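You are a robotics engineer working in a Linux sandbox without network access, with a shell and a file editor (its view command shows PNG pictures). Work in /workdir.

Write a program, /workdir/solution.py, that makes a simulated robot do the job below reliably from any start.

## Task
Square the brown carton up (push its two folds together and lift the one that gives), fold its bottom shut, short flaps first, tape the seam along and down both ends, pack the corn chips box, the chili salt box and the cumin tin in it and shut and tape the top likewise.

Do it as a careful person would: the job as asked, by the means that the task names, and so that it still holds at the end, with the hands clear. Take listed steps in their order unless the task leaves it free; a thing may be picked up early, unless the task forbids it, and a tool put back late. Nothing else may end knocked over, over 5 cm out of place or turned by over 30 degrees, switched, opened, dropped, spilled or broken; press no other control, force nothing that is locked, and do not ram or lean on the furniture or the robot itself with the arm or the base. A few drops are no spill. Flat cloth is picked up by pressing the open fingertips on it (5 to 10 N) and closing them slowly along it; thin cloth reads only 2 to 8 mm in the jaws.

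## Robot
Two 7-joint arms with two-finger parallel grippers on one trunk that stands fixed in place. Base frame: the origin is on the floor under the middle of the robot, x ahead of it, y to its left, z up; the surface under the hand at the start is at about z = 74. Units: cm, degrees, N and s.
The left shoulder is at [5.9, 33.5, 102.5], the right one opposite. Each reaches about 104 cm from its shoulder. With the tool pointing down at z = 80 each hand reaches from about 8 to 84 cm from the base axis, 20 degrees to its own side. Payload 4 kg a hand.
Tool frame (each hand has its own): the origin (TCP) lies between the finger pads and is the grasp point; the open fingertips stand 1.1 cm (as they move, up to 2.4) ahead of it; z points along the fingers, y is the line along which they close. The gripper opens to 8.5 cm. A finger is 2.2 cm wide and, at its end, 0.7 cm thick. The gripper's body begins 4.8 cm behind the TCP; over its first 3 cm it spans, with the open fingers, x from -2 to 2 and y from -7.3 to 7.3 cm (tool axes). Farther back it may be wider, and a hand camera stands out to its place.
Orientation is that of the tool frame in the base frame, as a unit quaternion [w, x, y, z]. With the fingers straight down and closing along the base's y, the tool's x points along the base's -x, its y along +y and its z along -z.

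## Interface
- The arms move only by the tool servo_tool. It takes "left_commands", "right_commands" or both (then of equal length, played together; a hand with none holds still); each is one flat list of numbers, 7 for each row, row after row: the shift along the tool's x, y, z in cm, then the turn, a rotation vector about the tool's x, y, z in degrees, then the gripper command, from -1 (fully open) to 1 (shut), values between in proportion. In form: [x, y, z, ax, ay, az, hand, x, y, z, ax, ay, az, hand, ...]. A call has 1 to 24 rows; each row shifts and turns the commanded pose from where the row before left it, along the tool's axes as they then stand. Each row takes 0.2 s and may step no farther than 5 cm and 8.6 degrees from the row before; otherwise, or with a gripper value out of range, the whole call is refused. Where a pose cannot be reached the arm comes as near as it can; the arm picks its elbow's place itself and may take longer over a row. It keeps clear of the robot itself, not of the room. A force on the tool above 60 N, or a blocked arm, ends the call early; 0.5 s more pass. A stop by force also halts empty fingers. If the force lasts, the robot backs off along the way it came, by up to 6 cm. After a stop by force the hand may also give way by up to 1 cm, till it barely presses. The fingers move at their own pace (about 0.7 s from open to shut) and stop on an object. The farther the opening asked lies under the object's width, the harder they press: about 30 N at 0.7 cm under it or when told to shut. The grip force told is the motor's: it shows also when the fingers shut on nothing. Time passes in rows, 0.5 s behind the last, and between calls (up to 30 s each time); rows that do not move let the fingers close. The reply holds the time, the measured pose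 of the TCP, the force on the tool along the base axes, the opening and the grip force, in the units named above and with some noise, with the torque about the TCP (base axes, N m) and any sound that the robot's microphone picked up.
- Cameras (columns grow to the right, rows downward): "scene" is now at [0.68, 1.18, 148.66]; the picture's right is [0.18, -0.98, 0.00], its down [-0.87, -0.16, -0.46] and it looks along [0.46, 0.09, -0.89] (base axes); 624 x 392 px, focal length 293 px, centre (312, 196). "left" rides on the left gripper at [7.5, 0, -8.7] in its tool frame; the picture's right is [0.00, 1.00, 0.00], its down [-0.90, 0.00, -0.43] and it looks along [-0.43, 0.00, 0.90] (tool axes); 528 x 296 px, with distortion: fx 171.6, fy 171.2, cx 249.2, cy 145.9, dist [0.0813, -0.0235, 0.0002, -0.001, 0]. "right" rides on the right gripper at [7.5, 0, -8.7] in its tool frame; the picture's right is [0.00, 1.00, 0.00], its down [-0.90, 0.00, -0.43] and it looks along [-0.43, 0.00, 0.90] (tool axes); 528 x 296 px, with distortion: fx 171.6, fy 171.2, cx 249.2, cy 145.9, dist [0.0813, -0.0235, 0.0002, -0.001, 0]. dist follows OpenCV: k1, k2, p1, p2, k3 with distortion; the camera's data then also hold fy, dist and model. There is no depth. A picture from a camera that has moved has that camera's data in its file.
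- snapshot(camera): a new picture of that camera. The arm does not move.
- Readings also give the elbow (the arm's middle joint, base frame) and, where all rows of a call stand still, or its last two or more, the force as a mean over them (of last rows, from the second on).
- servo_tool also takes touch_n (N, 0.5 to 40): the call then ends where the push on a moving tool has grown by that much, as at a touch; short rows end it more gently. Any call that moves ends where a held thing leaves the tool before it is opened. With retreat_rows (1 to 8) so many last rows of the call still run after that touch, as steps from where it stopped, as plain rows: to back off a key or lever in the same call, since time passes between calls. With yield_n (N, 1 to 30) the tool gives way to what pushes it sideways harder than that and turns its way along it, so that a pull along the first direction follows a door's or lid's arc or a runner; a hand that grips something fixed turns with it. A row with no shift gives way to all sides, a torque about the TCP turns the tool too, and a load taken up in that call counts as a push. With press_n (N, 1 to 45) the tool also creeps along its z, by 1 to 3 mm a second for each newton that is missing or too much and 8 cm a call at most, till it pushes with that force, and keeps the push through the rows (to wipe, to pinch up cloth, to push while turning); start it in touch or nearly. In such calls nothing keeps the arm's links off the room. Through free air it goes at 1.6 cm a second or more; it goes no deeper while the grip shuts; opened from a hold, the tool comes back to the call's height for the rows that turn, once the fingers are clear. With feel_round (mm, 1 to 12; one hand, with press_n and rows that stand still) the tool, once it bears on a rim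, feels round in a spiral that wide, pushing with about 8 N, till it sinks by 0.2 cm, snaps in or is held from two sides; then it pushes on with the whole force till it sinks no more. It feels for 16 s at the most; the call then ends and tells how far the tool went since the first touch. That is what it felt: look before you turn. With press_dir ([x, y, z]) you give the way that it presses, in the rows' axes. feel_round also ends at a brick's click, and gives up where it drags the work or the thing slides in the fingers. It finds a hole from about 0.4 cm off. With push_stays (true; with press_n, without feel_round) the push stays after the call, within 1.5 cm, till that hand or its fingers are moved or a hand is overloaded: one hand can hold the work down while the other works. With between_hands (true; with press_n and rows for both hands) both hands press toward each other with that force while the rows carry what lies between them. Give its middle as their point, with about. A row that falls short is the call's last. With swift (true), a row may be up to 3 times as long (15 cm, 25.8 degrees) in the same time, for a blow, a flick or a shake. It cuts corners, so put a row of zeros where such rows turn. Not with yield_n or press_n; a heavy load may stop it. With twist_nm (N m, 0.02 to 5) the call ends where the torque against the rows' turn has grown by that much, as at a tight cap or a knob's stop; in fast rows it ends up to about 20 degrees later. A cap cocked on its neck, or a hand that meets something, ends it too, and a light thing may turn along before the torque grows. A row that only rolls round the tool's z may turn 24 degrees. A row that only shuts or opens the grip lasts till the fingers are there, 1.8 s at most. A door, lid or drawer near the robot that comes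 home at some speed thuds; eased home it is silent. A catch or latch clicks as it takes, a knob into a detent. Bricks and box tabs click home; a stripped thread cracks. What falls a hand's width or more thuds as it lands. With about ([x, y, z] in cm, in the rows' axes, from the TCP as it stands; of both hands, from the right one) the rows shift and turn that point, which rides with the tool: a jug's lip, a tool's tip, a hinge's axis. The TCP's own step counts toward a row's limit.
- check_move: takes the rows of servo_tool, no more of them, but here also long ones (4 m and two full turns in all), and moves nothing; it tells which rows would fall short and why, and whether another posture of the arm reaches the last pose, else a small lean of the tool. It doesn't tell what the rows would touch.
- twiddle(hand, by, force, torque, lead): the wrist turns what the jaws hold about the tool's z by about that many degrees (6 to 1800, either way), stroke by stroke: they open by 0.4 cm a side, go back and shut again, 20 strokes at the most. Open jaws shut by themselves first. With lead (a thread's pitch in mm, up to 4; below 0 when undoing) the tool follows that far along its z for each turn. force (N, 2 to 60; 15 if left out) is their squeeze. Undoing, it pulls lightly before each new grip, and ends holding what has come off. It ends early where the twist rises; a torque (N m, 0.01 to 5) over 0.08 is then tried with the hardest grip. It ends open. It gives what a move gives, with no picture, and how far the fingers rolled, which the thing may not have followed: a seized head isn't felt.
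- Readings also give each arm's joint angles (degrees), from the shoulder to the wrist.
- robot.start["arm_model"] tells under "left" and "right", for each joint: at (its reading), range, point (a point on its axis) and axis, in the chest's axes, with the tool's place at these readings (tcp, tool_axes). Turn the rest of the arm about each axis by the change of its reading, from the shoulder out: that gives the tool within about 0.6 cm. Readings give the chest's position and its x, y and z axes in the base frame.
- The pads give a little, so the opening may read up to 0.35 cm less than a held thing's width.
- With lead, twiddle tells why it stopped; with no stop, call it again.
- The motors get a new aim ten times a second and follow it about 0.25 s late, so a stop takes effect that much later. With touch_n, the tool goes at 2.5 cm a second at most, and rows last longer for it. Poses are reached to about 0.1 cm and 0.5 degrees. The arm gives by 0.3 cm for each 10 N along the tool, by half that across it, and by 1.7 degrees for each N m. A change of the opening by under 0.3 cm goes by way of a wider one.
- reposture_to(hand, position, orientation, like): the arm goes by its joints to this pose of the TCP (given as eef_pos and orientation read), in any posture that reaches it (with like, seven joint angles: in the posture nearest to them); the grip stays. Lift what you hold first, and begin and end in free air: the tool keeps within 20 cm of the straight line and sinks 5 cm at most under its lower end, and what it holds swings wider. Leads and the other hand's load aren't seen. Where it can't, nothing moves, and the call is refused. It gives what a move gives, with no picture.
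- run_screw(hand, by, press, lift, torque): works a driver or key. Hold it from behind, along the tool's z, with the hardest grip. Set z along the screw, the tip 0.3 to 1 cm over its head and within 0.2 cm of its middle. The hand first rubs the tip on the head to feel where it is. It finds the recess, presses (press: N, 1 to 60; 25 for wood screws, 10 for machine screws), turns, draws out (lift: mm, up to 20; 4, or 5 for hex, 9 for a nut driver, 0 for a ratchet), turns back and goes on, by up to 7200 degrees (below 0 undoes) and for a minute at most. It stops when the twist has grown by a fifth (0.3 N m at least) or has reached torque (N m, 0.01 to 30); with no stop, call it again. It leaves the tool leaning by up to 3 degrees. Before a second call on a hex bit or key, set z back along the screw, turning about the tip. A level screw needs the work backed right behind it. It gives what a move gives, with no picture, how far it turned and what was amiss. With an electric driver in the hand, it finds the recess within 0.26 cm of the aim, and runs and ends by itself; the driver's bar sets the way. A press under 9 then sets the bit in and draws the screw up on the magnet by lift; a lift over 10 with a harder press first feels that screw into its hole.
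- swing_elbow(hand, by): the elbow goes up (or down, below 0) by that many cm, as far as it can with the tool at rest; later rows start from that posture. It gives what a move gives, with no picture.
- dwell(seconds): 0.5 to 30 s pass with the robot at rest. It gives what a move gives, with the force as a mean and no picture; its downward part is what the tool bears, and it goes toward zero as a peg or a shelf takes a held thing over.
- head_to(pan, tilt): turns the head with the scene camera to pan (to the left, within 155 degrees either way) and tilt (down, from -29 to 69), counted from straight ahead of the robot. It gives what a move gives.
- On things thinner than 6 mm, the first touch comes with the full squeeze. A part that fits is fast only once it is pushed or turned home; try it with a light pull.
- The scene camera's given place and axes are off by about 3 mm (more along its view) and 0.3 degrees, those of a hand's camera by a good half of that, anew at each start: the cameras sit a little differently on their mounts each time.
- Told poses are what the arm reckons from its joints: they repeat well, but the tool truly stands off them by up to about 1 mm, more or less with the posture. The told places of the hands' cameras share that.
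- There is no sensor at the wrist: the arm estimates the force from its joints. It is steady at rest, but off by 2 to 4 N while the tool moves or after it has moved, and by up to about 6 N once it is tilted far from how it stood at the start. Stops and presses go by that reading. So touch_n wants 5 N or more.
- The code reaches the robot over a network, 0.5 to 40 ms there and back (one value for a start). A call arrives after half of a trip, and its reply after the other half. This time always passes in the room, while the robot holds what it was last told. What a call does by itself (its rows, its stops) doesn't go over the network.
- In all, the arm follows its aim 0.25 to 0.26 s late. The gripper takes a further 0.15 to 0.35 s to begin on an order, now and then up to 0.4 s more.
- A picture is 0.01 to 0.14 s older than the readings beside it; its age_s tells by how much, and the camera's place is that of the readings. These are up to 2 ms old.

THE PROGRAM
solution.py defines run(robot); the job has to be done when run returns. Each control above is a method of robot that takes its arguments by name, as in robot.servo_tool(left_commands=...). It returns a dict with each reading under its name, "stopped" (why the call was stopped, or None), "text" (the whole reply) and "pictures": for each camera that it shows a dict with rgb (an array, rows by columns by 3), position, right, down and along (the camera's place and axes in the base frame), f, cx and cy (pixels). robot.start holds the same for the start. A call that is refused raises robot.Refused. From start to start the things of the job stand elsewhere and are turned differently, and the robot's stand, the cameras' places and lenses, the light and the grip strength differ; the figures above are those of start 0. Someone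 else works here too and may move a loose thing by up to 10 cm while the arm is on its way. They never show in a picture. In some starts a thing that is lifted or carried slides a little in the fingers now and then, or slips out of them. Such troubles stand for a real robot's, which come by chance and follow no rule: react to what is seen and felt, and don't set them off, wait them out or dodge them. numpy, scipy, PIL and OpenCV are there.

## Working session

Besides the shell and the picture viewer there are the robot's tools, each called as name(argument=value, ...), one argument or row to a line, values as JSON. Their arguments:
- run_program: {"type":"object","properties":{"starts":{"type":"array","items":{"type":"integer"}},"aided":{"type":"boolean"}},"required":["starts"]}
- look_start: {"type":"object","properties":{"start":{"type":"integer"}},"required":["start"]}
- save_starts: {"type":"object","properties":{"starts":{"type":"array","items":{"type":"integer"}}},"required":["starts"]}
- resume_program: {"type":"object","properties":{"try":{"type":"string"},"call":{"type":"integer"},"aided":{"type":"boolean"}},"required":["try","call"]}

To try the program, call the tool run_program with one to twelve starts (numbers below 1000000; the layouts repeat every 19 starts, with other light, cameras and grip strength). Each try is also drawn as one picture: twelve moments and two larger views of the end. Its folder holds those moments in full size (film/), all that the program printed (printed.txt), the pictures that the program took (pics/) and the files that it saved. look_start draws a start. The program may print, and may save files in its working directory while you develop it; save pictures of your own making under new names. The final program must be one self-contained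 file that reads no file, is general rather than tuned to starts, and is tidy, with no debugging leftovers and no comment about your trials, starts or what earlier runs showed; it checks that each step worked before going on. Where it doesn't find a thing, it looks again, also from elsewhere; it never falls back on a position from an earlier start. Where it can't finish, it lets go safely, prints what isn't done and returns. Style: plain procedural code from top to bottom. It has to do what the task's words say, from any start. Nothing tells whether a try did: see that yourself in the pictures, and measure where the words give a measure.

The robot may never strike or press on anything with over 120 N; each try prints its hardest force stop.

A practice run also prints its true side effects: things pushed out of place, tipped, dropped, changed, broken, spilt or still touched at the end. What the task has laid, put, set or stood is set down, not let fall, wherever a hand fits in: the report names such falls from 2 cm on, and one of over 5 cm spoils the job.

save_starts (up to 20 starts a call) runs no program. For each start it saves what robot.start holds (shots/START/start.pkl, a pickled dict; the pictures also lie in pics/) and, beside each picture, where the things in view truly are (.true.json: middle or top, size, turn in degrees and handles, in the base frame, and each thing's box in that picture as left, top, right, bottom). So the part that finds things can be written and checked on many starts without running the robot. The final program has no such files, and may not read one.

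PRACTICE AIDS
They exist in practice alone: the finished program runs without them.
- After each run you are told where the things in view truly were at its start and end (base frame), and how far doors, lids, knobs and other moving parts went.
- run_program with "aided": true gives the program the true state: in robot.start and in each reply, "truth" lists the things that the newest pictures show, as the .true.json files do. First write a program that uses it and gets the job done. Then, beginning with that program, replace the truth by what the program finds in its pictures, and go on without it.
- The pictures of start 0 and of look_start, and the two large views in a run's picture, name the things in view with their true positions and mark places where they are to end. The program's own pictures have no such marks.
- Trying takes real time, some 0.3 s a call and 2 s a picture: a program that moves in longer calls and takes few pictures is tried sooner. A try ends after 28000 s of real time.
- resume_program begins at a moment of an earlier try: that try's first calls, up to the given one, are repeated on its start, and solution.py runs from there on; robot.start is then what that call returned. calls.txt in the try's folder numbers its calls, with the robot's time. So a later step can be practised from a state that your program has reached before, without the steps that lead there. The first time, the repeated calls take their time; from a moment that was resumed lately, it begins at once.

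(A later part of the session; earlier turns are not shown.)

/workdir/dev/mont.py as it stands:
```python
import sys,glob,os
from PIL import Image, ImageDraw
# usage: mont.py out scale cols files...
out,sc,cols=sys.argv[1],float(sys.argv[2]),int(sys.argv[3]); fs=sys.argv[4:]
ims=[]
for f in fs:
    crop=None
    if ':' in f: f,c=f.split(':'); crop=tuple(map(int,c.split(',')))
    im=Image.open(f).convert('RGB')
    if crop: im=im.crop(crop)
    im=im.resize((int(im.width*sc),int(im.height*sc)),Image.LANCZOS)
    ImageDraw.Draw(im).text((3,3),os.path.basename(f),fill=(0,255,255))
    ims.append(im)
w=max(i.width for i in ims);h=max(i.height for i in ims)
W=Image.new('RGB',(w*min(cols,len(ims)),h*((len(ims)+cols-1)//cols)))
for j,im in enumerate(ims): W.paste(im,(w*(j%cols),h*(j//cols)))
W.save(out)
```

View /workdir/view/a.png

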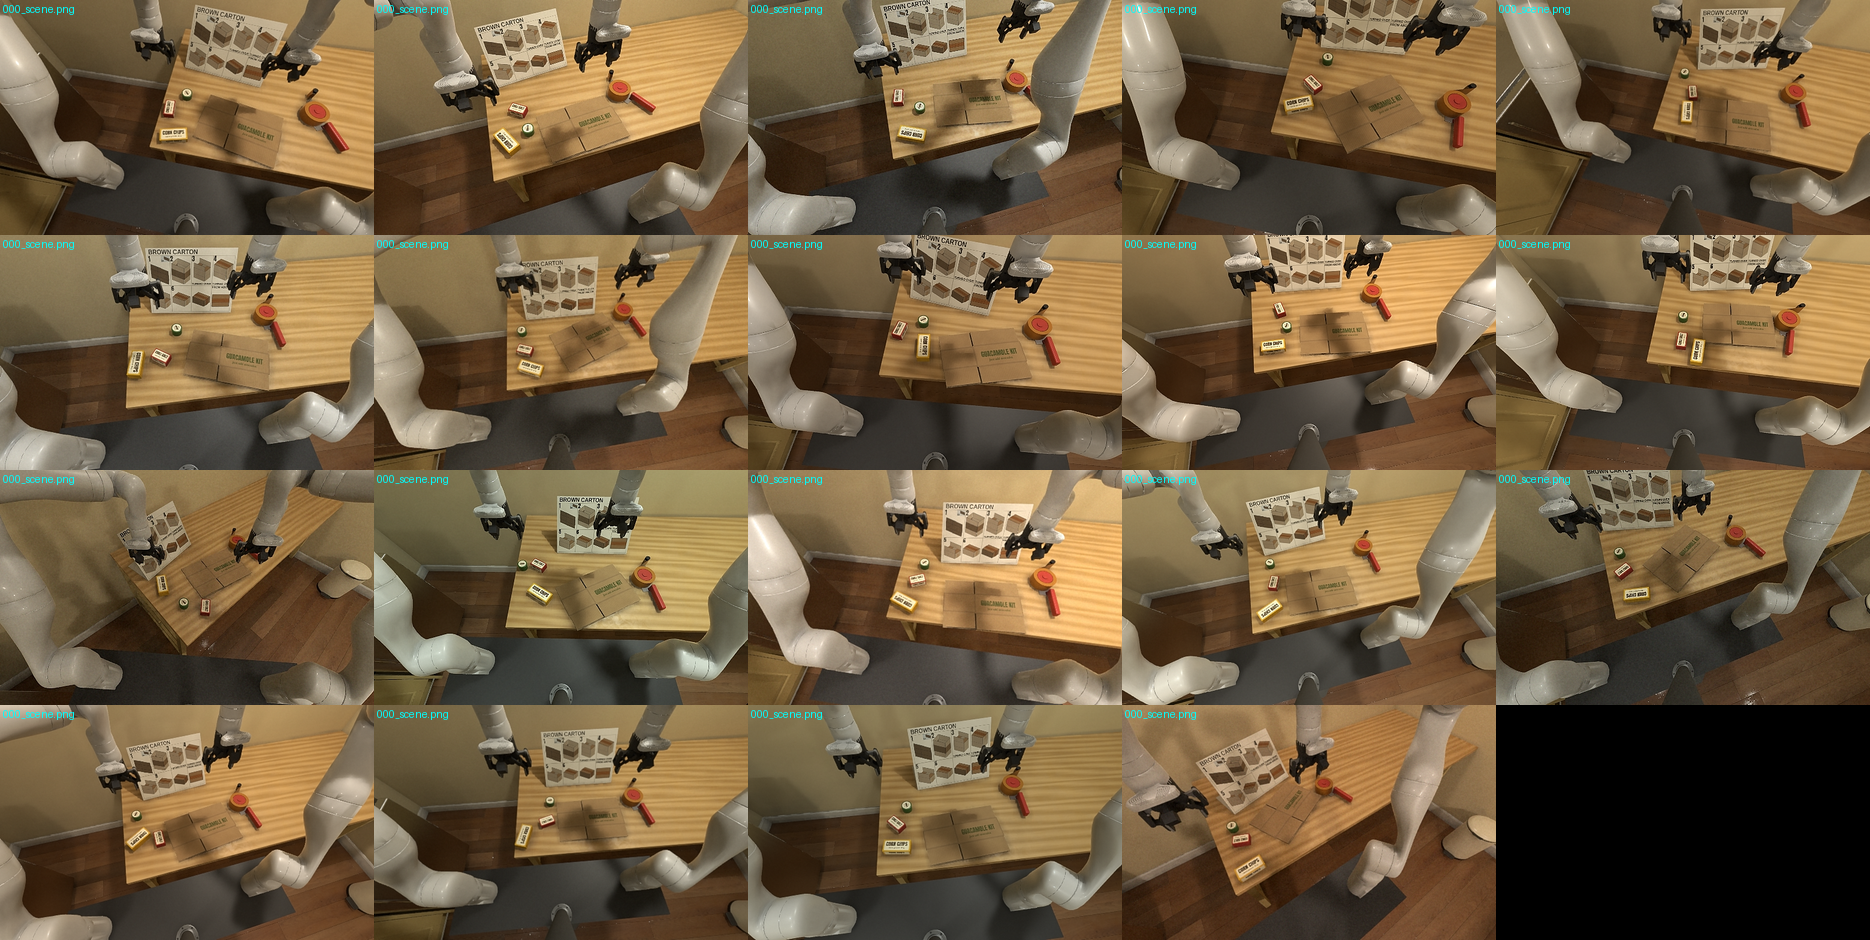

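```bash
cd /workdir; ls; ls dev; cat dev/lib1.py
```

```text
dev
pics
runs
shots
solution.py
start0
view
a1.py
e1.py
e10.py
e11.py
e12.py
e13.py
e14.py
e15.py
e16.py
e17.py
e18.py
e19.py
e2.py
e3.py
e4.py
e5.py
e6.py
e7.py
e8.py
e9.py
last.sh
layouts.py
lib0.py
lib1.py
mont.py
t.py
vis.py
import numpy as np, time, json
from scipy.spatial.transform import Rotation as Rot
np.set_printoptions(precision=2, suppress=True, linewidth=200)
class S: pass
HANDS=('left','right')
def quatR(q): return Rot.from_quat([q[1],q[2],q[3],q[0]]).as_matrix()
def Rquat(R):
    q=Rot.from_matrix(R).as_quat(); return [float(q[3]),float(q[0]),float(q[1]),float(q[2])]
def unit(v):
    v=np.asarray(v,float); return v/np.linalg.norm(v)
def rot(axis,deg):
    x,y,z=unit(axis); a=np.radians(deg); K=np.array([[0,-z,y],[z,0,-x],[-y,x,0]])
    return np.eye(3)+np.sin(a)*K+(1-np.cos(a))*K@K
def frame(z,x):
    z=unit(z); x=np.asarray(x,float); x=unit(x-z*(x@z)); return np.column_stack([x,np.cross(z,x),z])
def sind(a): return np.sin(np.radians(a))
def cosd(a): return np.cos(np.radians(a))
X,Y,Z=np.eye(3)
DOWN=frame(-Z,-X)
MODEL={'left': {'at': [-14.03, 28.22, -42.28, 89.91, 19.82, 69.54, 148.12], 'range': [[-175.0, 175.0], [-126.0, 126.0], [-175.0, 175.0], [2.0, 145.0], [-175.0, 175.0], [-117.0, 117.0], [-175.0, 175.0]], 'point': [[6.0, 33.0, -12.84], [5.87, 33.52, 0.0], [15.37, 36.55, 18.54], [24.77, 38.42, 37.28], [41.11, 27.56, 30.22], [49.54, 22.31, 26.53], [49.54, 22.28, 9.78]], 'axis': [[0.0, 0.0, -1.0], [-0.2425, 0.9702, 0.0], [0.4588, 0.1147, 0.8811], [0.3957, 0.8615, -0.3182], [0.7963, -0.4944, -0.3484], [0.5273, 0.8497, -0.0003], [0.0008, -0.0009, -1.0]], 'slides': [False, False, False, False, False, False, False], 'tcp': [49.55, 22.27, -4.42], 'tool_axes': [[-1.0, -0.001, -0.0008], [-0.001, 1.0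, -0.0009], [0.0008, -0.0009, -1.0]]}, 'right': {'at': [-23.83, 31.7, -56.92, 90.94, 27.53, 72.38, 142.33], 'range': [[-175.0, 175.0], [-126.0, 126.0], [-175.0, 175.0], [2.0, 145.0], [-175.0, 175.0], [-117.0, 117.0], [-175.0, 175.0]], 'point': [[6.0, -33.0, -12.84], [5.78, -33.49, 0.0], [15.64, -38.54, 17.9], [25.48, -42.5, 36.08], [40.94, -29.87, 30.09], [48.94, -23.68, 26.91], [48.96, -23.66, 10.16]], 'axis': [[0.0, 0.0, 1.0], [0.4039, 0.9148, 0.0], [-0.4807, 0.2123, -0.8508], [-0.4316, 0.7873, 0.4403], [-0.7553, -0.5823, 0.3007], [-0.6107, 0.7919, -0.0006], [-0.002, -0.0008, 1.0]], 'slides': [False, False, False, False, False, False, False], 'tcp': [48.99, -23.65, -4.04], 'tool_axes': [[-1.0, 0.0006, -0.002], [0.0006, 1.0, 0.0008], [0.002, 0.0008, -1.0]]}}
CHEST=np.array([0,0,102.48])
def fk(h,q,full=False):
    m=MODEL[h]; R=np.eye(3); t=np.zeros(3); P=[];A=[]
    for i in range(7):
        p=np.array(m['point'][i])+CHEST; a=np.array(m['axis'][i])
        P.append(R@p+t); A.append(R@unit(a))
        Ri=rot(a,q[i]-m['at'][i]); t=R@(p-Ri@p)+t; R=R@Ri
    p=R@(np.array(m['tcp'])+CHEST)+t; Rt=R@np.array(m['tool_axes']).T
    return (p,Rt,np.array(P),np.array(A)) if full else (p,Rt)
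def ik(h,p,R,q0,elbow=None,n=60):
    q=np.array(q0,float); lo,hi=np.array(MODEL[h]['range']).T
    for it in range(n):
        pc,Rc,P,A=fk(h,q,True)
        e=np.r_[p-pc,20*Rot.from_matrix(R@Rc.T).as_rotvec()]
        J=np.vstack([np.cross(A,pc-P).T,20*A.T])
        Ji=J.T@np.linalg.inv(J@J.T+0.5*np.eye(6))
        dq=Ji@e
        if elbow is not None and it<n-10:
            Je=np.cross(A,P[3]-P).T; Je[:,3:]=0
            N=np.linalg.svd(J)[2][-1]; d=Je@N
            dq=dq+N*np.clip(0.5*d@(elbow-P[3])/(d@d+50),-.2,.2)
        dq*=min(1,0.4/(np.abs(dq).max()+1e-9))
        q=q+np.degrees(dq)
        if np.abs(dq).max()<1e-4: break
    pc,Rc=fk(h,q); err=np.linalg.norm(p-pc)+20*Rot.from_matrix(R@Rc.T).magnitude()
    return q,err
def best_q(h,p,R,elbow=None,seeds=None):
    s=1 if h=='left' else -1
    if elbow is None: elbow=np.array([15,s*60,135])
    lo,hi=np.array(MODEL[h]['range']).T
    q,err=ik(h,p,R,seeds if seeds is not None else MODEL[h]['at'],elbow)
    out=[]
    for qq in (q, q+np.array([0,0,0,0,180,-2*q[5],180])):
        qq=(qq+180)%360-180
        out.append((min((qq-lo).min(),(hi-qq).min()),qq))
    return out,err
def init(robot):
    S.robot=robot; S.last=robot.start
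    S.grip={h:float(np.clip(1-2*robot.start[h+'_grip_width']/8.5,-1,1)) for h in HANDS}
    for h in S.grip:
        if robot.start[h+'_gripper_force']>8: S.grip[h]=1.0
        if S.grip[h]<-0.97: S.grip[h]=-1.0
    S.cmd={h:pose(h) for h in HANDS}
def pose(h): return np.array(S.last[h+'_eef_pos'],float), quatR(S.last[h+'_orientation'])
def force(h): return np.array(S.last[h+'_force'],float)
def joints(h): return np.array(S.last[h+'_joint angles'],float)
def notes():
    return [l[:250] for l in S.last['text'].split('\n') if not l.startswith(('stops so far','left_','right_','time','chest','head','truth')) and 'joints allow' not in l]
def show(tag=''):
    r=S.last
    print(tag,'t',r['time'],'stop',r['stopped'],notes())
    for h in HANDS:
        p,R=pose(h); print('   ',h,p,'err',p-S.cmd[h][0],round(np.degrees(Rot.from_matrix(R.T@S.cmd[h][1]).magnitude()),1),'F',force(h),'T',np.array(r[h+'_torque']),'w',r[h+'_grip_width'],r[h+'_gripper_force'],'q',np.round(joints(h)).astype(int),'el',np.round(r[h+'_elbow']))
def go(left=None,right=None,step=4.0,turn=7.0,hold=0,**kw):
    ways={h:w for h,w in(('left',left),('right',right)) if w is not None}
    n=max(len(w) for w in ways.values())
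    cur={h:S.cmd[h] for h in ways}
    path={h:[] for h in ways}
    for i in range(n):
        tg={}; k=1
        for h,w in ways.items():
            p,R,g=(tuple(w[min(i,len(w)-1)])+(None,None))[:3]
            p=cur[h][0] if p is None else np.asarray(p,float); R=cur[h][1] if R is None else R
            if g is not None: S.grip[h]=g
            rv=Rot.from_matrix(cur[h][1].T@R).as_rotvec()
            k=max(k,int(np.ceil(np.linalg.norm(p-cur[h][0])/step-1e-6)),int(np.ceil(np.degrees(np.linalg.norm(rv))/turn-1e-6)))
            tg[h]=(p,R,rv)
        for h in ways:
            p,R,rv=tg[h]; p0,R0=cur[h]
            for j in range(1,k+1): path[h].append((p0+(p-p0)*j/k,R0@Rot.from_rotvec(rv*j/k).as_matrix(),S.grip[h]))
            cur[h]=(p,R)
    for h in ways: path[h]+= [path[h][-1]]*hold
    N=len(next(iter(path.values())))
    for a in range(0,N,24):
        args={}
        for h in ways:
            rows=[]
            for p,R,g in path[h][a:a+24]:
                p0,R0=S.cmd[h]
                rows+=list(R0.T@(p-p0))+list(Rot.from_matrix(R0.T@R).as_rotvec(degrees=True))+[g]
                S.cmd[h]=(p,R)
            args[h+'_commands']=[float(v) for v in rows]
        S.last=S.robot.servo_tool(**args,**kw)
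        if S.last['stopped'] or 'out of reach' in S.last['text']:
            print('  !!',(S.last['stopped'] or str(notes()))[:160])
            for h in HANDS: S.cmd[h]=pose(h)
            break
    return S.last
def repost(h,p,R,elbow=None,flip=None):
    out,err=best_q(h,np.asarray(p,float),R,elbow)
    m,q=max(out,key=lambda o:o[0]) if flip is None else out[flip]
    S.last=S.robot.reposture_to(hand=h,position=[float(v) for v in p],orientation=Rquat(R),like=[float(v) for v in q])
    S.cmd[h]=(np.asarray(p,float),R)
    print('repost',h,'want',np.round(q),'err',round(err,2),'got',np.round(joints(h)),S.last['stopped'],notes())
def snap(c):
    r=S.robot.snapshot(camera=c); S.shot=r; return r['pictures'][c]
def wait(s):
    S.last=S.robot.dwell(seconds=s)
def T(name,r=None):
    for t in (r or S.last).get('truth',[]):
        if t['name']==name: return t
def carton(tag=''):
    s=[];c=''
    for t in S.last.get('truth',[]):
        n=t['name']
        if n=='brown carton': c=f"c {t['centre']} yaw {t['yaw']} tilt {t['tilt']} |"
        elif 'now' in t:
            w=n.split()[2:]
            s.append((w[1][0]+(w[0][0] if w[0]!='back' else 'k').upper())+f"{t['now']:.0f}")
    print(tag,f"t{S.last['time']}",c,' '.join(sorted(s)),'| FL',force('left'),'FR',force('right'))
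def lookat(cam,target,x):
    """tool pose that puts the hand camera at cam, looking at target, tool x roughly along x"""
    C=frame(np.asarray(target,float)-cam,x)
    R=C@rot(Y,25.5)
    return np.asarray(cam,float)-R@np.array([7.5,0,-8.7]),R
def gunframe(m,phi):
    a=-Z*cosd(phi)+m*sind(phi); b=-Z*sind(phi)-m*cosd(phi); return np.column_stack([a,b,np.cross(a,b)])
def gungrip(al,ga=-19.5,gw=0.0):
    return np.array([ga,3.25,gw]),frame([sind(al),0,-cosd(al)],[cosd(al),0,sind(al)])
def box():
    """centre on the table, u, v from truth"""
    l,r=T('brown carton left wall'),T('brown carton right wall'); f,k=T('brown carton'),T('brown carton back wall')
    if l and r:
        l,r=np.array(l['centre']),np.array(r['centre']); c=(l+r)/2; u=unit((r-l)*[1,1,0])
    else:
        a=np.radians(f['yaw']); u=np.array([np.cos(a),np.sin(a),0]); c=np.array(T('brown carton inside')['centre']); c[2]=f['centre'][2]
    return c,u,np.cross(Z,u)
def tipz(w): return np.interp(w,[0,2,4,6,8.5],[2.4,2.35,2.15,1.8,1.1])
def gr(w): return 1-2*w/8.5
def repost2(h,p,R,elbow=None,flips=(None,0,1)):
    for f in flips:
        try:
            repost(h,p,R,elbow,f); return True
        except S.robot.Refused as e: print('refused',h,f,e)
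    return False
```

```bash
cd /workdir; for f in e7 e10 e14 e13; do echo "#### $f"; cat dev/$f.py; done
```

```text
#### e7
def run(robot):
    init(robot)
    c=np.array([39.3,-9.0,74]); a=np.radians(-102); u=np.array([np.cos(a),np.sin(a),0]); v=np.cross(Z,u)
    A=c-11*u; B=c+11*u
    def stop(s,tl,h=0.15):
        R=frame(-Z*cosd(tl)+u*sind(tl),-u)
        return (A+s*u+(h+2.2*sind(tl))*Z-R@np.array([-1.1,0,1.1]),R,-1)
    tl=14
    RR=frame(-Z*cosd(tl)-u*sind(tl),-v); o=RR[:,1]*np.sign(RR[:,1]@u)
    def tip(p): return (p-RR[:,2]*1.1-o*4.25,RR,-1)
    def hook(s,th,down=0):
        C=B+s*u+u*(15*cosd(th)+0.3)+Z*(15*sind(th)+0.75-down)
        return tip(C+RR[:,2]*8.5*np.tan(np.radians(tl)))
    hr=.5
    def arc(s,th,d): return tip(B+u*(s+15*cosd(th)-d)+Z*(hr+15*sind(th)-min(1.3,max(0,th-8)/25)))
    go(left=[stop(-1.5,4,3),stop(-1.5,4)],right=[tip(c+27.5*u+3*Z),arc(0,0,-1.5)],step=2)
    go(left=[stop(.7,4)],right=[arc(0,0,.7)],step=0.4); carton('touch')
    go(left=[stop(.7,4),stop(2.2,4)],right=[arc(0,4,.7),arc(0,4,2.2)],step=0.2,hold=2); carton('squeeze')
    for th,d in [(10,2.0),(15,1.4),(20,.9),(30,.5)]:
        go(left=[stop(d,4)],right=[arc(0,th,d)],step=0.5); carton(f'th {th}')
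    for s,th,tt in [(0,40,8),(2,50,12),(6,60,18),(10,70,25),(13,80,32),(14,90,36),(14,98,36)]:
        go(left=[stop(s,tt)],right=[arc(s,th,0)],step=0.8,turn=3); carton(f'th {th}')
        if S.last['stopped']: return
    snap('scene'); show()
    for dn in(0,.2,.4,.6):
        go(right=[hook(s,100,dn)],step=.3,hold=2); carton('press')
        if force('right')[2]>5: break
    go(left=[stop(s-3,36,1),stop(s-6,20,22)],step=2); carton('left off'); snap('scene')
    for th in(110,120,130,140,148,155):
        go(right=[hook(s,th-4,dn),hook(s,th,dn)],step=.8); carton(f'{th}')
    snap('scene')
    for th in(140,130,120,110,100,90):
        go(right=[hook(s,th+5,dn-.3),hook(s,th,dn-.3 if th>105 else -.6)],step=.8); carton(f'{th}')
    p,R,_=hook(s,90,-6)
    go(right=[(p+3*u,R)],step=1); carton('off'); wait(3); carton('off')
    snap('scene')
#### e10
def run(robot):
    init(robot)
    c=np.array([36.9,-19.9,81.85]); a=np.radians(-102); u=np.array([np.cos(a),np.sin(a),0]); v=np.cross(Z,u)
    be=35; g=-0.41
    def hand(s,c,psi,gap):
        e=cosd(psi)*Z+sind(psi)*v
        R=frame(-s*u*cosd(be)-sind(be)*e,e)
        return (c+s*u*(11.4+gap)-R@np.array([1.1,0,1.8]),R,g)
    def both(c,psi,gap): return dict(left=[hand(-1,c,psi,gap)],right=[hand(1,c,psi,gap)])
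    p0=-15
    repost('left',*hand(-1,c+10*Z,p0,4)[:2]); repost('right',*hand(1,c+10*Z,p0,4)[:2])
    go(**both(c,p0,1.5),step=2); show('by'); carton()
    for gap in(.3,0,-.2,-.4,-.6):
        go(**both(c,p0,gap),step=.4,hold=2); carton(f'{gap}')
        if (force('right')-force('left'))@u/2>11: break
    snap('scene')
    for a in(0,15,30,45,60,75,90):
        cc=c*[1,1,0]+Z*(74+12.6*sind(a)+7.9*cosd(a)+1.0)+v*a/90*5
        go(**both(cc,p0+a,gap),step=1,turn=4); carton(f'a {a}')
        if S.last['stopped']: return
    show(); snap('scene')
    go(**both(cc-Z*1.0,p0+a,gap),step=.3,hold=2); carton('down')
    go(**both(cc-Z*1.0,p0+a,3),step=.6,hold=2); carton('off'); snap('scene')
    for t in S.last['truth']: print(t['name'],t.get('centre'),t.get('pivot'),t.get('axis'))
#### e14
def run(robot):
    init(robot); wait(.5)
    c=np.array([41.85,-20.9,91.3]); a=np.radians(-101.7); u=np.array([np.cos(a),np.sin(a),0]); v=np.cross(Z,u)
    w=5
    def push(s,ang,off=0,r=6,tl=12):
        R=frame(-Z*cosd(tl)-s*u*sind(tl),s*u)
        n=s*u*cosd(ang)+Z*sind(ang); d=Z*cosd(ang)-s*u*sind(ang)
        p=c+s*u*11.2+d*r+n*(.2+off)
        tips=[R@np.array([x,0,tipz(w)]) for x in(-1.1,1.1)]
        mid=R@np.array([0,0,tipz(w)])
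        return (p-mid+n*max((mid-t)@n for t in tips),R,gr(w))
    def both(ang,off=0): return {h:[push(s,ang,off)] for h,s in(('left',-1),('right',1))}
    def arc(a,b):
        for an in np.linspace(a,b,int(abs(a-b)/12)+2)[1:]: go(**both(an),step=1)
    arc(77,128); wait(30); wait(30); arc(128,70); wait(1); carton('128 for 60 s more')
    arc(70,130)
    for ang in(133,136,139,143,148,155):
        go(**both(ang),step=1,hold=2); carton(f'{ang}')
        if S.last['stopped'] or np.linalg.norm(force('left'))>9: break
    arc(ang,70); wait(1); carton('no hold')
    arc(70,ang); wait(20);  arc(ang,70); wait(1); carton('20 s'); wait(30); carton('30 s later'); wait(30); carton('60 s later')
    go(left=[(pose('left')[0]+12*Z-2*u,)],right=[(pose('right')[0]+12*Z+2*u,)]); carton('off'); snap('scene')
#### e13
def run(robot):
    init(robot); wait(.5)
    c,u,v=box(); print(c,u); c[2]=91.7
    w=8
    def push(s,ang,off=0,r=5.5,tl=18):
        R=frame(-Z*cosd(tl)-s*v*sind(tl),s*v)
        n=s*v*cosd(ang)+Z*sind(ang); d=Z*cosd(ang)-s*v*sind(ang)
        p=c+s*v*7.65+d*r+n*(.2+off)
        tips=[R@np.array([x,0,tipz(w)]) for x in(-1.1,1.1)]
        mid=R@np.array([0,0,tipz(w)])
        return (p-mid+n*max((mid-t)@n for t in tips),R,gr(w))
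    def both(ang,off=0): return {h:[push(s,ang,off)] for h,s in(('left',-1),('right',1))}
    go(left=[(pose('left')[0]-12*u,)],right=[(pose('right')[0]+8*u,)])
    b=both(0,4)
    repost2('right',b['right'][0][0]+10*Z+8*u,b['right'][0][1]); repost2('left',b['left'][0][0]+10*Z-8*u,b['left'][0][1])
    go(**{h:[(w[0][0]+8*Z,)+w[0][1:]] for h,w in both(0,3).items()}); show()
    go(**both(0,2),step=2,hold=3); carton('by'); snap('scene')
    for ang in(0,15,30,45,60,75,85,90,94,98):
        go(**both(ang),step=1); carton(f'{ang}')
        if S.last['stopped'] or np.linalg.norm(force('left'))>12: break
    snap('scene'); wait(15); carton('held')
    for an in(90,75,60,45,30):
        if an>ang: continue
        go(**both(an),step=.7); carton(f'{an}')
    go(left=[(pose('left')[0]+12*Z-2*v,)],right=[(pose('right')[0]+12*Z+2*v,)]); carton('off'); snap('scene'); show()
```

```bash
cd /workdir; for f in e15 e16 e17 a1; do echo "#### $f"; cat dev/$f.py; done; cat dev/last.sh dev/vis.py
```

```text
#### e15
def run(robot):
    init(robot); wait(.5)
    c=np.array([41.7,-21.0,91.9]); a=np.radians(-100.3); u=np.array([np.cos(a),np.sin(a),0]); v=np.cross(Z,u)
    go(right=[(pose('right')[0]+20*u,)])
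    t=T('red tape gun') or dict(yaw=25,centre=[47.4,-52.3,76.9]); a=np.radians(t['yaw']); ga=np.array([np.cos(a),np.sin(a),0]); gb=np.cross(Z,ga)
    G0=np.column_stack([ga,gb,Z]); o=np.array(t['centre'])+14.15*ga-5.05*gb
    g,Rg=gungrip(40,-19.0,0.3)
    def hand(o,G): return (o+G@g,G@Rg)
    p,R=hand(o,G0)
    repost2('right',p+22*Z,R)
    go(right=[(p+6*Z,R,-0.3),(p,R)],step=2)
    go(right=[(None,None,1)],hold=5)
    go(right=[(p+25*Z,R)],step=1.5,hold=3); show('lift')
    RL=frame(-Z*cosd(25)+u*sind(25),-u)
    def hold(s,z): return (c+s*u+z*Z-RL@np.array([1.1,0,1.1]),RL,-1)
    repost2('left',*hold(-8,16)[:2])
    go(left=[hold(-3,5)]); 
    for z in(2,1,.3,0,-.2,-.4):
        go(left=[hold(-3,z)],step=.6,hold=2); carton(f'{z}')
        if force('left')[2]>15: break
    g,Rg=gungrip(44,-19.0,0.3)
    m=-u
    p,R=hand(c+18*u+2*Z,gunframe(m,10))
    print(best_q('right',p,R))
    go(right=[(p,R)],step=2.5,turn=5,hold=2); show('ready'); print(T('red tape gun')); snap('scene'); snap('left')
    print('want centre',c+18*u+2*Z+gunframe(m,10)@np.array([-14.15,5.05,0]))
#### e16
def run(robot):
    init(robot); wait(.5)
    c=np.array([41.7,-21.0,91.9]); a=np.radians(-100.3); u=np.array([np.cos(a),np.sin(a),0]); v=np.cross(Z,u)
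    RL=frame(-Z*cosd(25)+u*sind(25),-u)
    def hold(s,z): return (c+s*u+z*Z-RL@np.array([1.1,0,1.1]),RL,-1)
    for z in(-.8,-1.1,-1.4,-1.7,-2):
        go(left=[hold(-3,z)],step=.6,hold=2); carton(f'{z}')
        if force('left')[2]>18: break
    g,Rg=gungrip(44,-19.0,0.3); m=-u
    def gun(s,z,ph): 
        G=gunframe(m,ph); return (c+s*u+z*Z+G@g,G@Rg)
    def say(t): carton(t); print('     ',[n for n in notes()])
    go(right=[gun(14,-5.5,10)],step=1.5,hold=2); f0=force('right'); print(f0)
    for d in(0,.3,.6,.9,1.2,1.5):
        go(right=[gun(12.6-d,-5.5,10)],step=.3,hold=3); say(f'in {d}')
        if (force('right')-f0)@u>8: break
    snap('scene')
    for z in(-4,-2,0): go(right=[gun(12.6-d,z,10)],step=.4); say(f'z {z}')
    snap('scene')
    go(right=[gun(11.4+(1.2-d)*cosd(a),(1.2-d)*sind(a),10) for a in(30,60)]+[gun(11,.8,10)],step=.3); say('corner')
    for s in (9,7,5): go(right=[gun(s,.8,10)],step=.4); say(f's {s}')
    snap('scene'); snap('left'); show()
#### e17
def run(robot):
    init(robot); S.grip['left']=-1
    c=np.array([41.7,-21.0,91.9]); a=np.radians(-100.3); u=np.array([np.cos(a),np.sin(a),0]); v=np.cross(Z,u)
    g,Rg=gungrip(44,-19.0,0.3); m=-u
    def gun(s,z,ph): 
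        G=gunframe(m,ph); return (c+s*u+z*Z+G@g,G@Rg)
    def say(t): carton(t); print('     ',[n for n in notes()],S.last['right_grip_width'])
    go(right=[gun(12.0,.8,10),gun(12,1.5,10),gun(10.5,1.5,5)],step=.3); say('corner')
    for z in(1.2,.9,.6,.3):
        go(right=[gun(10.5,z,5)],step=.3,hold=2); say(f'z {z}')
        if force('right')[2]>2: break
    for s in (8,6,4): go(right=[gun(s,z,5)],step=.4); say(f's {s}')
    snap('scene'); snap('left')
    pl,Rl=pose('left')
    go(left=[(pl+2*Z,Rl),(pl+5*Z-4*u,Rl)],step=.5); say('left up'); snap('left')
    go(left=[(pl+14*Z-30*u+8*v,Rl)]); say('left up')
    for s,ph in ((0,-5),(-4,-20),(-8,-35),(-11,-45)): go(right=[gun(s,z,ph)],step=.4,turn=2); say(f's {s}')
    snap('scene'); snap('left'); show()
#### a1
exec(open('dev/lib1.py').read())
import pickle,glob
log=pickle.load(open(sorted(glob.glob('runs/*/**/log.pkl',recursive=True))[-1],'rb'))
def follow(h,q,p1,R1,W=np.ones(7),n=12):
    p0,R0=fk(h,q); rv=Rot.from_matrix(R1@R0.T).as_rotvec()
    for i in range(1,n+3):
        t=min(1,i/n); p=p0+(p1-p0)*t; R=Rot.from_rotvec(rv*t).as_matrix()@R0
        pc,Rc,P,A=fk(h,q,True); e=np.r_[p-pc,20*Rot.from_matrix(R@Rc.T).as_rotvec()]
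        J=np.vstack([np.cross(A,pc-P).T,20*A.T]); q=q+np.degrees(W*(J.T@np.linalg.solve((J*W)@J.T+.1*np.eye(6),e)))
    return q,np.linalg.svd(J)[2][-1]
for h in HANDS[1:]:
  for a,b in list(zip(log,log[1:]))[:60]:
    q0=a[1][h][0]; q1=b[1][h][0]; q,N=follow(h,q0,*fk(h,q1)); N=N*np.sign(N[2])
    print(b[0],np.round(q1).astype(int),'null dev',round((q1-q)@N,1),'N',np.round(N,1),'el',np.round(b[1][h][2]))
#!/bin/bash
cd /workdir; date; D=$(ls -d runs/* | tail -1); echo $D; cut -c1-${W:-330} $D/printed.txt | tail -${N:-80}
F=$(ls $D/pics/*.png | grep -v /000_ | tail -${M:-12}); [ -n "$F" ] && python3 dev/mont.py view/a.png ${SC:-1} ${C:-3} $F
import numpy as np, json, cv2
from PIL import Image
def load(f):
    c=json.load(open(f.replace('.png','.json'))); c={k:(np.array(v) if isinstance(v,list) else v) for k,v in c.items()}
    c['rgb']=np.array(Image.open(f).convert('RGB')); return c
def project(c,P):
    d=np.asarray(P,float)-c['position']; z=d@c['along']; x=d@c['right']/z; y=d@c['down']/z
    if 'dist' in c:
        k1,k2,p1,p2,k3=c['dist']; r=x*x+y*y; s=1+k1*r+k2*r*r+k3*r**3
        x,y=x*s+2*p1*x*y+p2*(r+2*x*x), y*s+p1*(r+2*y*y)+2*p2*x*y
        x=np.where(r>4.0,99,x)
    x=np.where(z>0,x,99)
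    return np.stack([c['cx']+c['f']*x,c['cy']+c.get('fy',c['f'])*y],-1)
def ray(c,uv):
    K=np.array([[c['f'],0,c['cx']],[0,c.get('fy',c['f']),c['cy']],[0,0,1.]])
    x,y=cv2.undistortPointsIter(np.array([[uv]],float),K,c.get('dist',np.zeros(5)),None,None,(3,50,1e-9))[0,0]
    d=c['along']+x*c['right']+y*c['down']; return d/np.linalg.norm(d)
def ortho(c,o,a,b,ra,rb,s=20,grid=0):
    """plane through o spanned by a (columns) and b (up)"""
    A=np.arange(ra[0],ra[1],1/s); B=np.arange(rb[1],rb[0],-1/s)
    P=np.asarray(o)+A[None,:,None]*np.asarray(a)+B[:,None,None]*np.asarray(b)
    uv=project(c,P).astype(np.float32)
    im=cv2.remap(c['rgb'],uv[...,0],uv[...,1],cv2.INTER_CUBIC)
    if grid:
        ov=im.copy()
        for x in range(int(np.ceil(ra[0])),int(ra[1])+1):
            if x%grid==0:
                cv2.line(ov,(int((x-ra[0])*s),0),(int((x-ra[0])*s),im.shape[0]),(0,255,255),1); cv2.putText(im,str(x),(int((x-ra[0])*s)+2,12),0,.4,(0,255,255))
        for y in range(int(np.ceil(rb[0])),int(rb[1])+1):
            if y%grid==0:
                cv2.line(ov,(0,int((rb[1]-y)*s)),(im.shape[1],int((rb[1]-y)*s)),(0,255,255),1); cv2.putText(im,str(y),(2,int((rb[1]-y)*s)-2),0,.4,(0,255,255))
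        im=cv2.addWeighted(im,.8,ov,.2,0)
    return im
def save(f,ims,cols=1,gamma=1):
    h=max(i.shape[0] for i in ims); w=max(i.shape[1] for i in ims)
    W=np.zeros((h*((len(ims)+cols-1)//cols),w*min(cols,len(ims)),3),np.uint8)
    for j,i in enumerate(ims):
        if i.ndim==2: i=np.dstack([i]*3)
        W[h*(j//cols):h*(j//cols)+i.shape[0],w*(j%cols):w*(j%cols)+i.shape[1]]=i
    if gamma!=1: W=(255*(W/255.)**gamma).astype(np.uint8)
    Image.fromarray(W).save(f)
```

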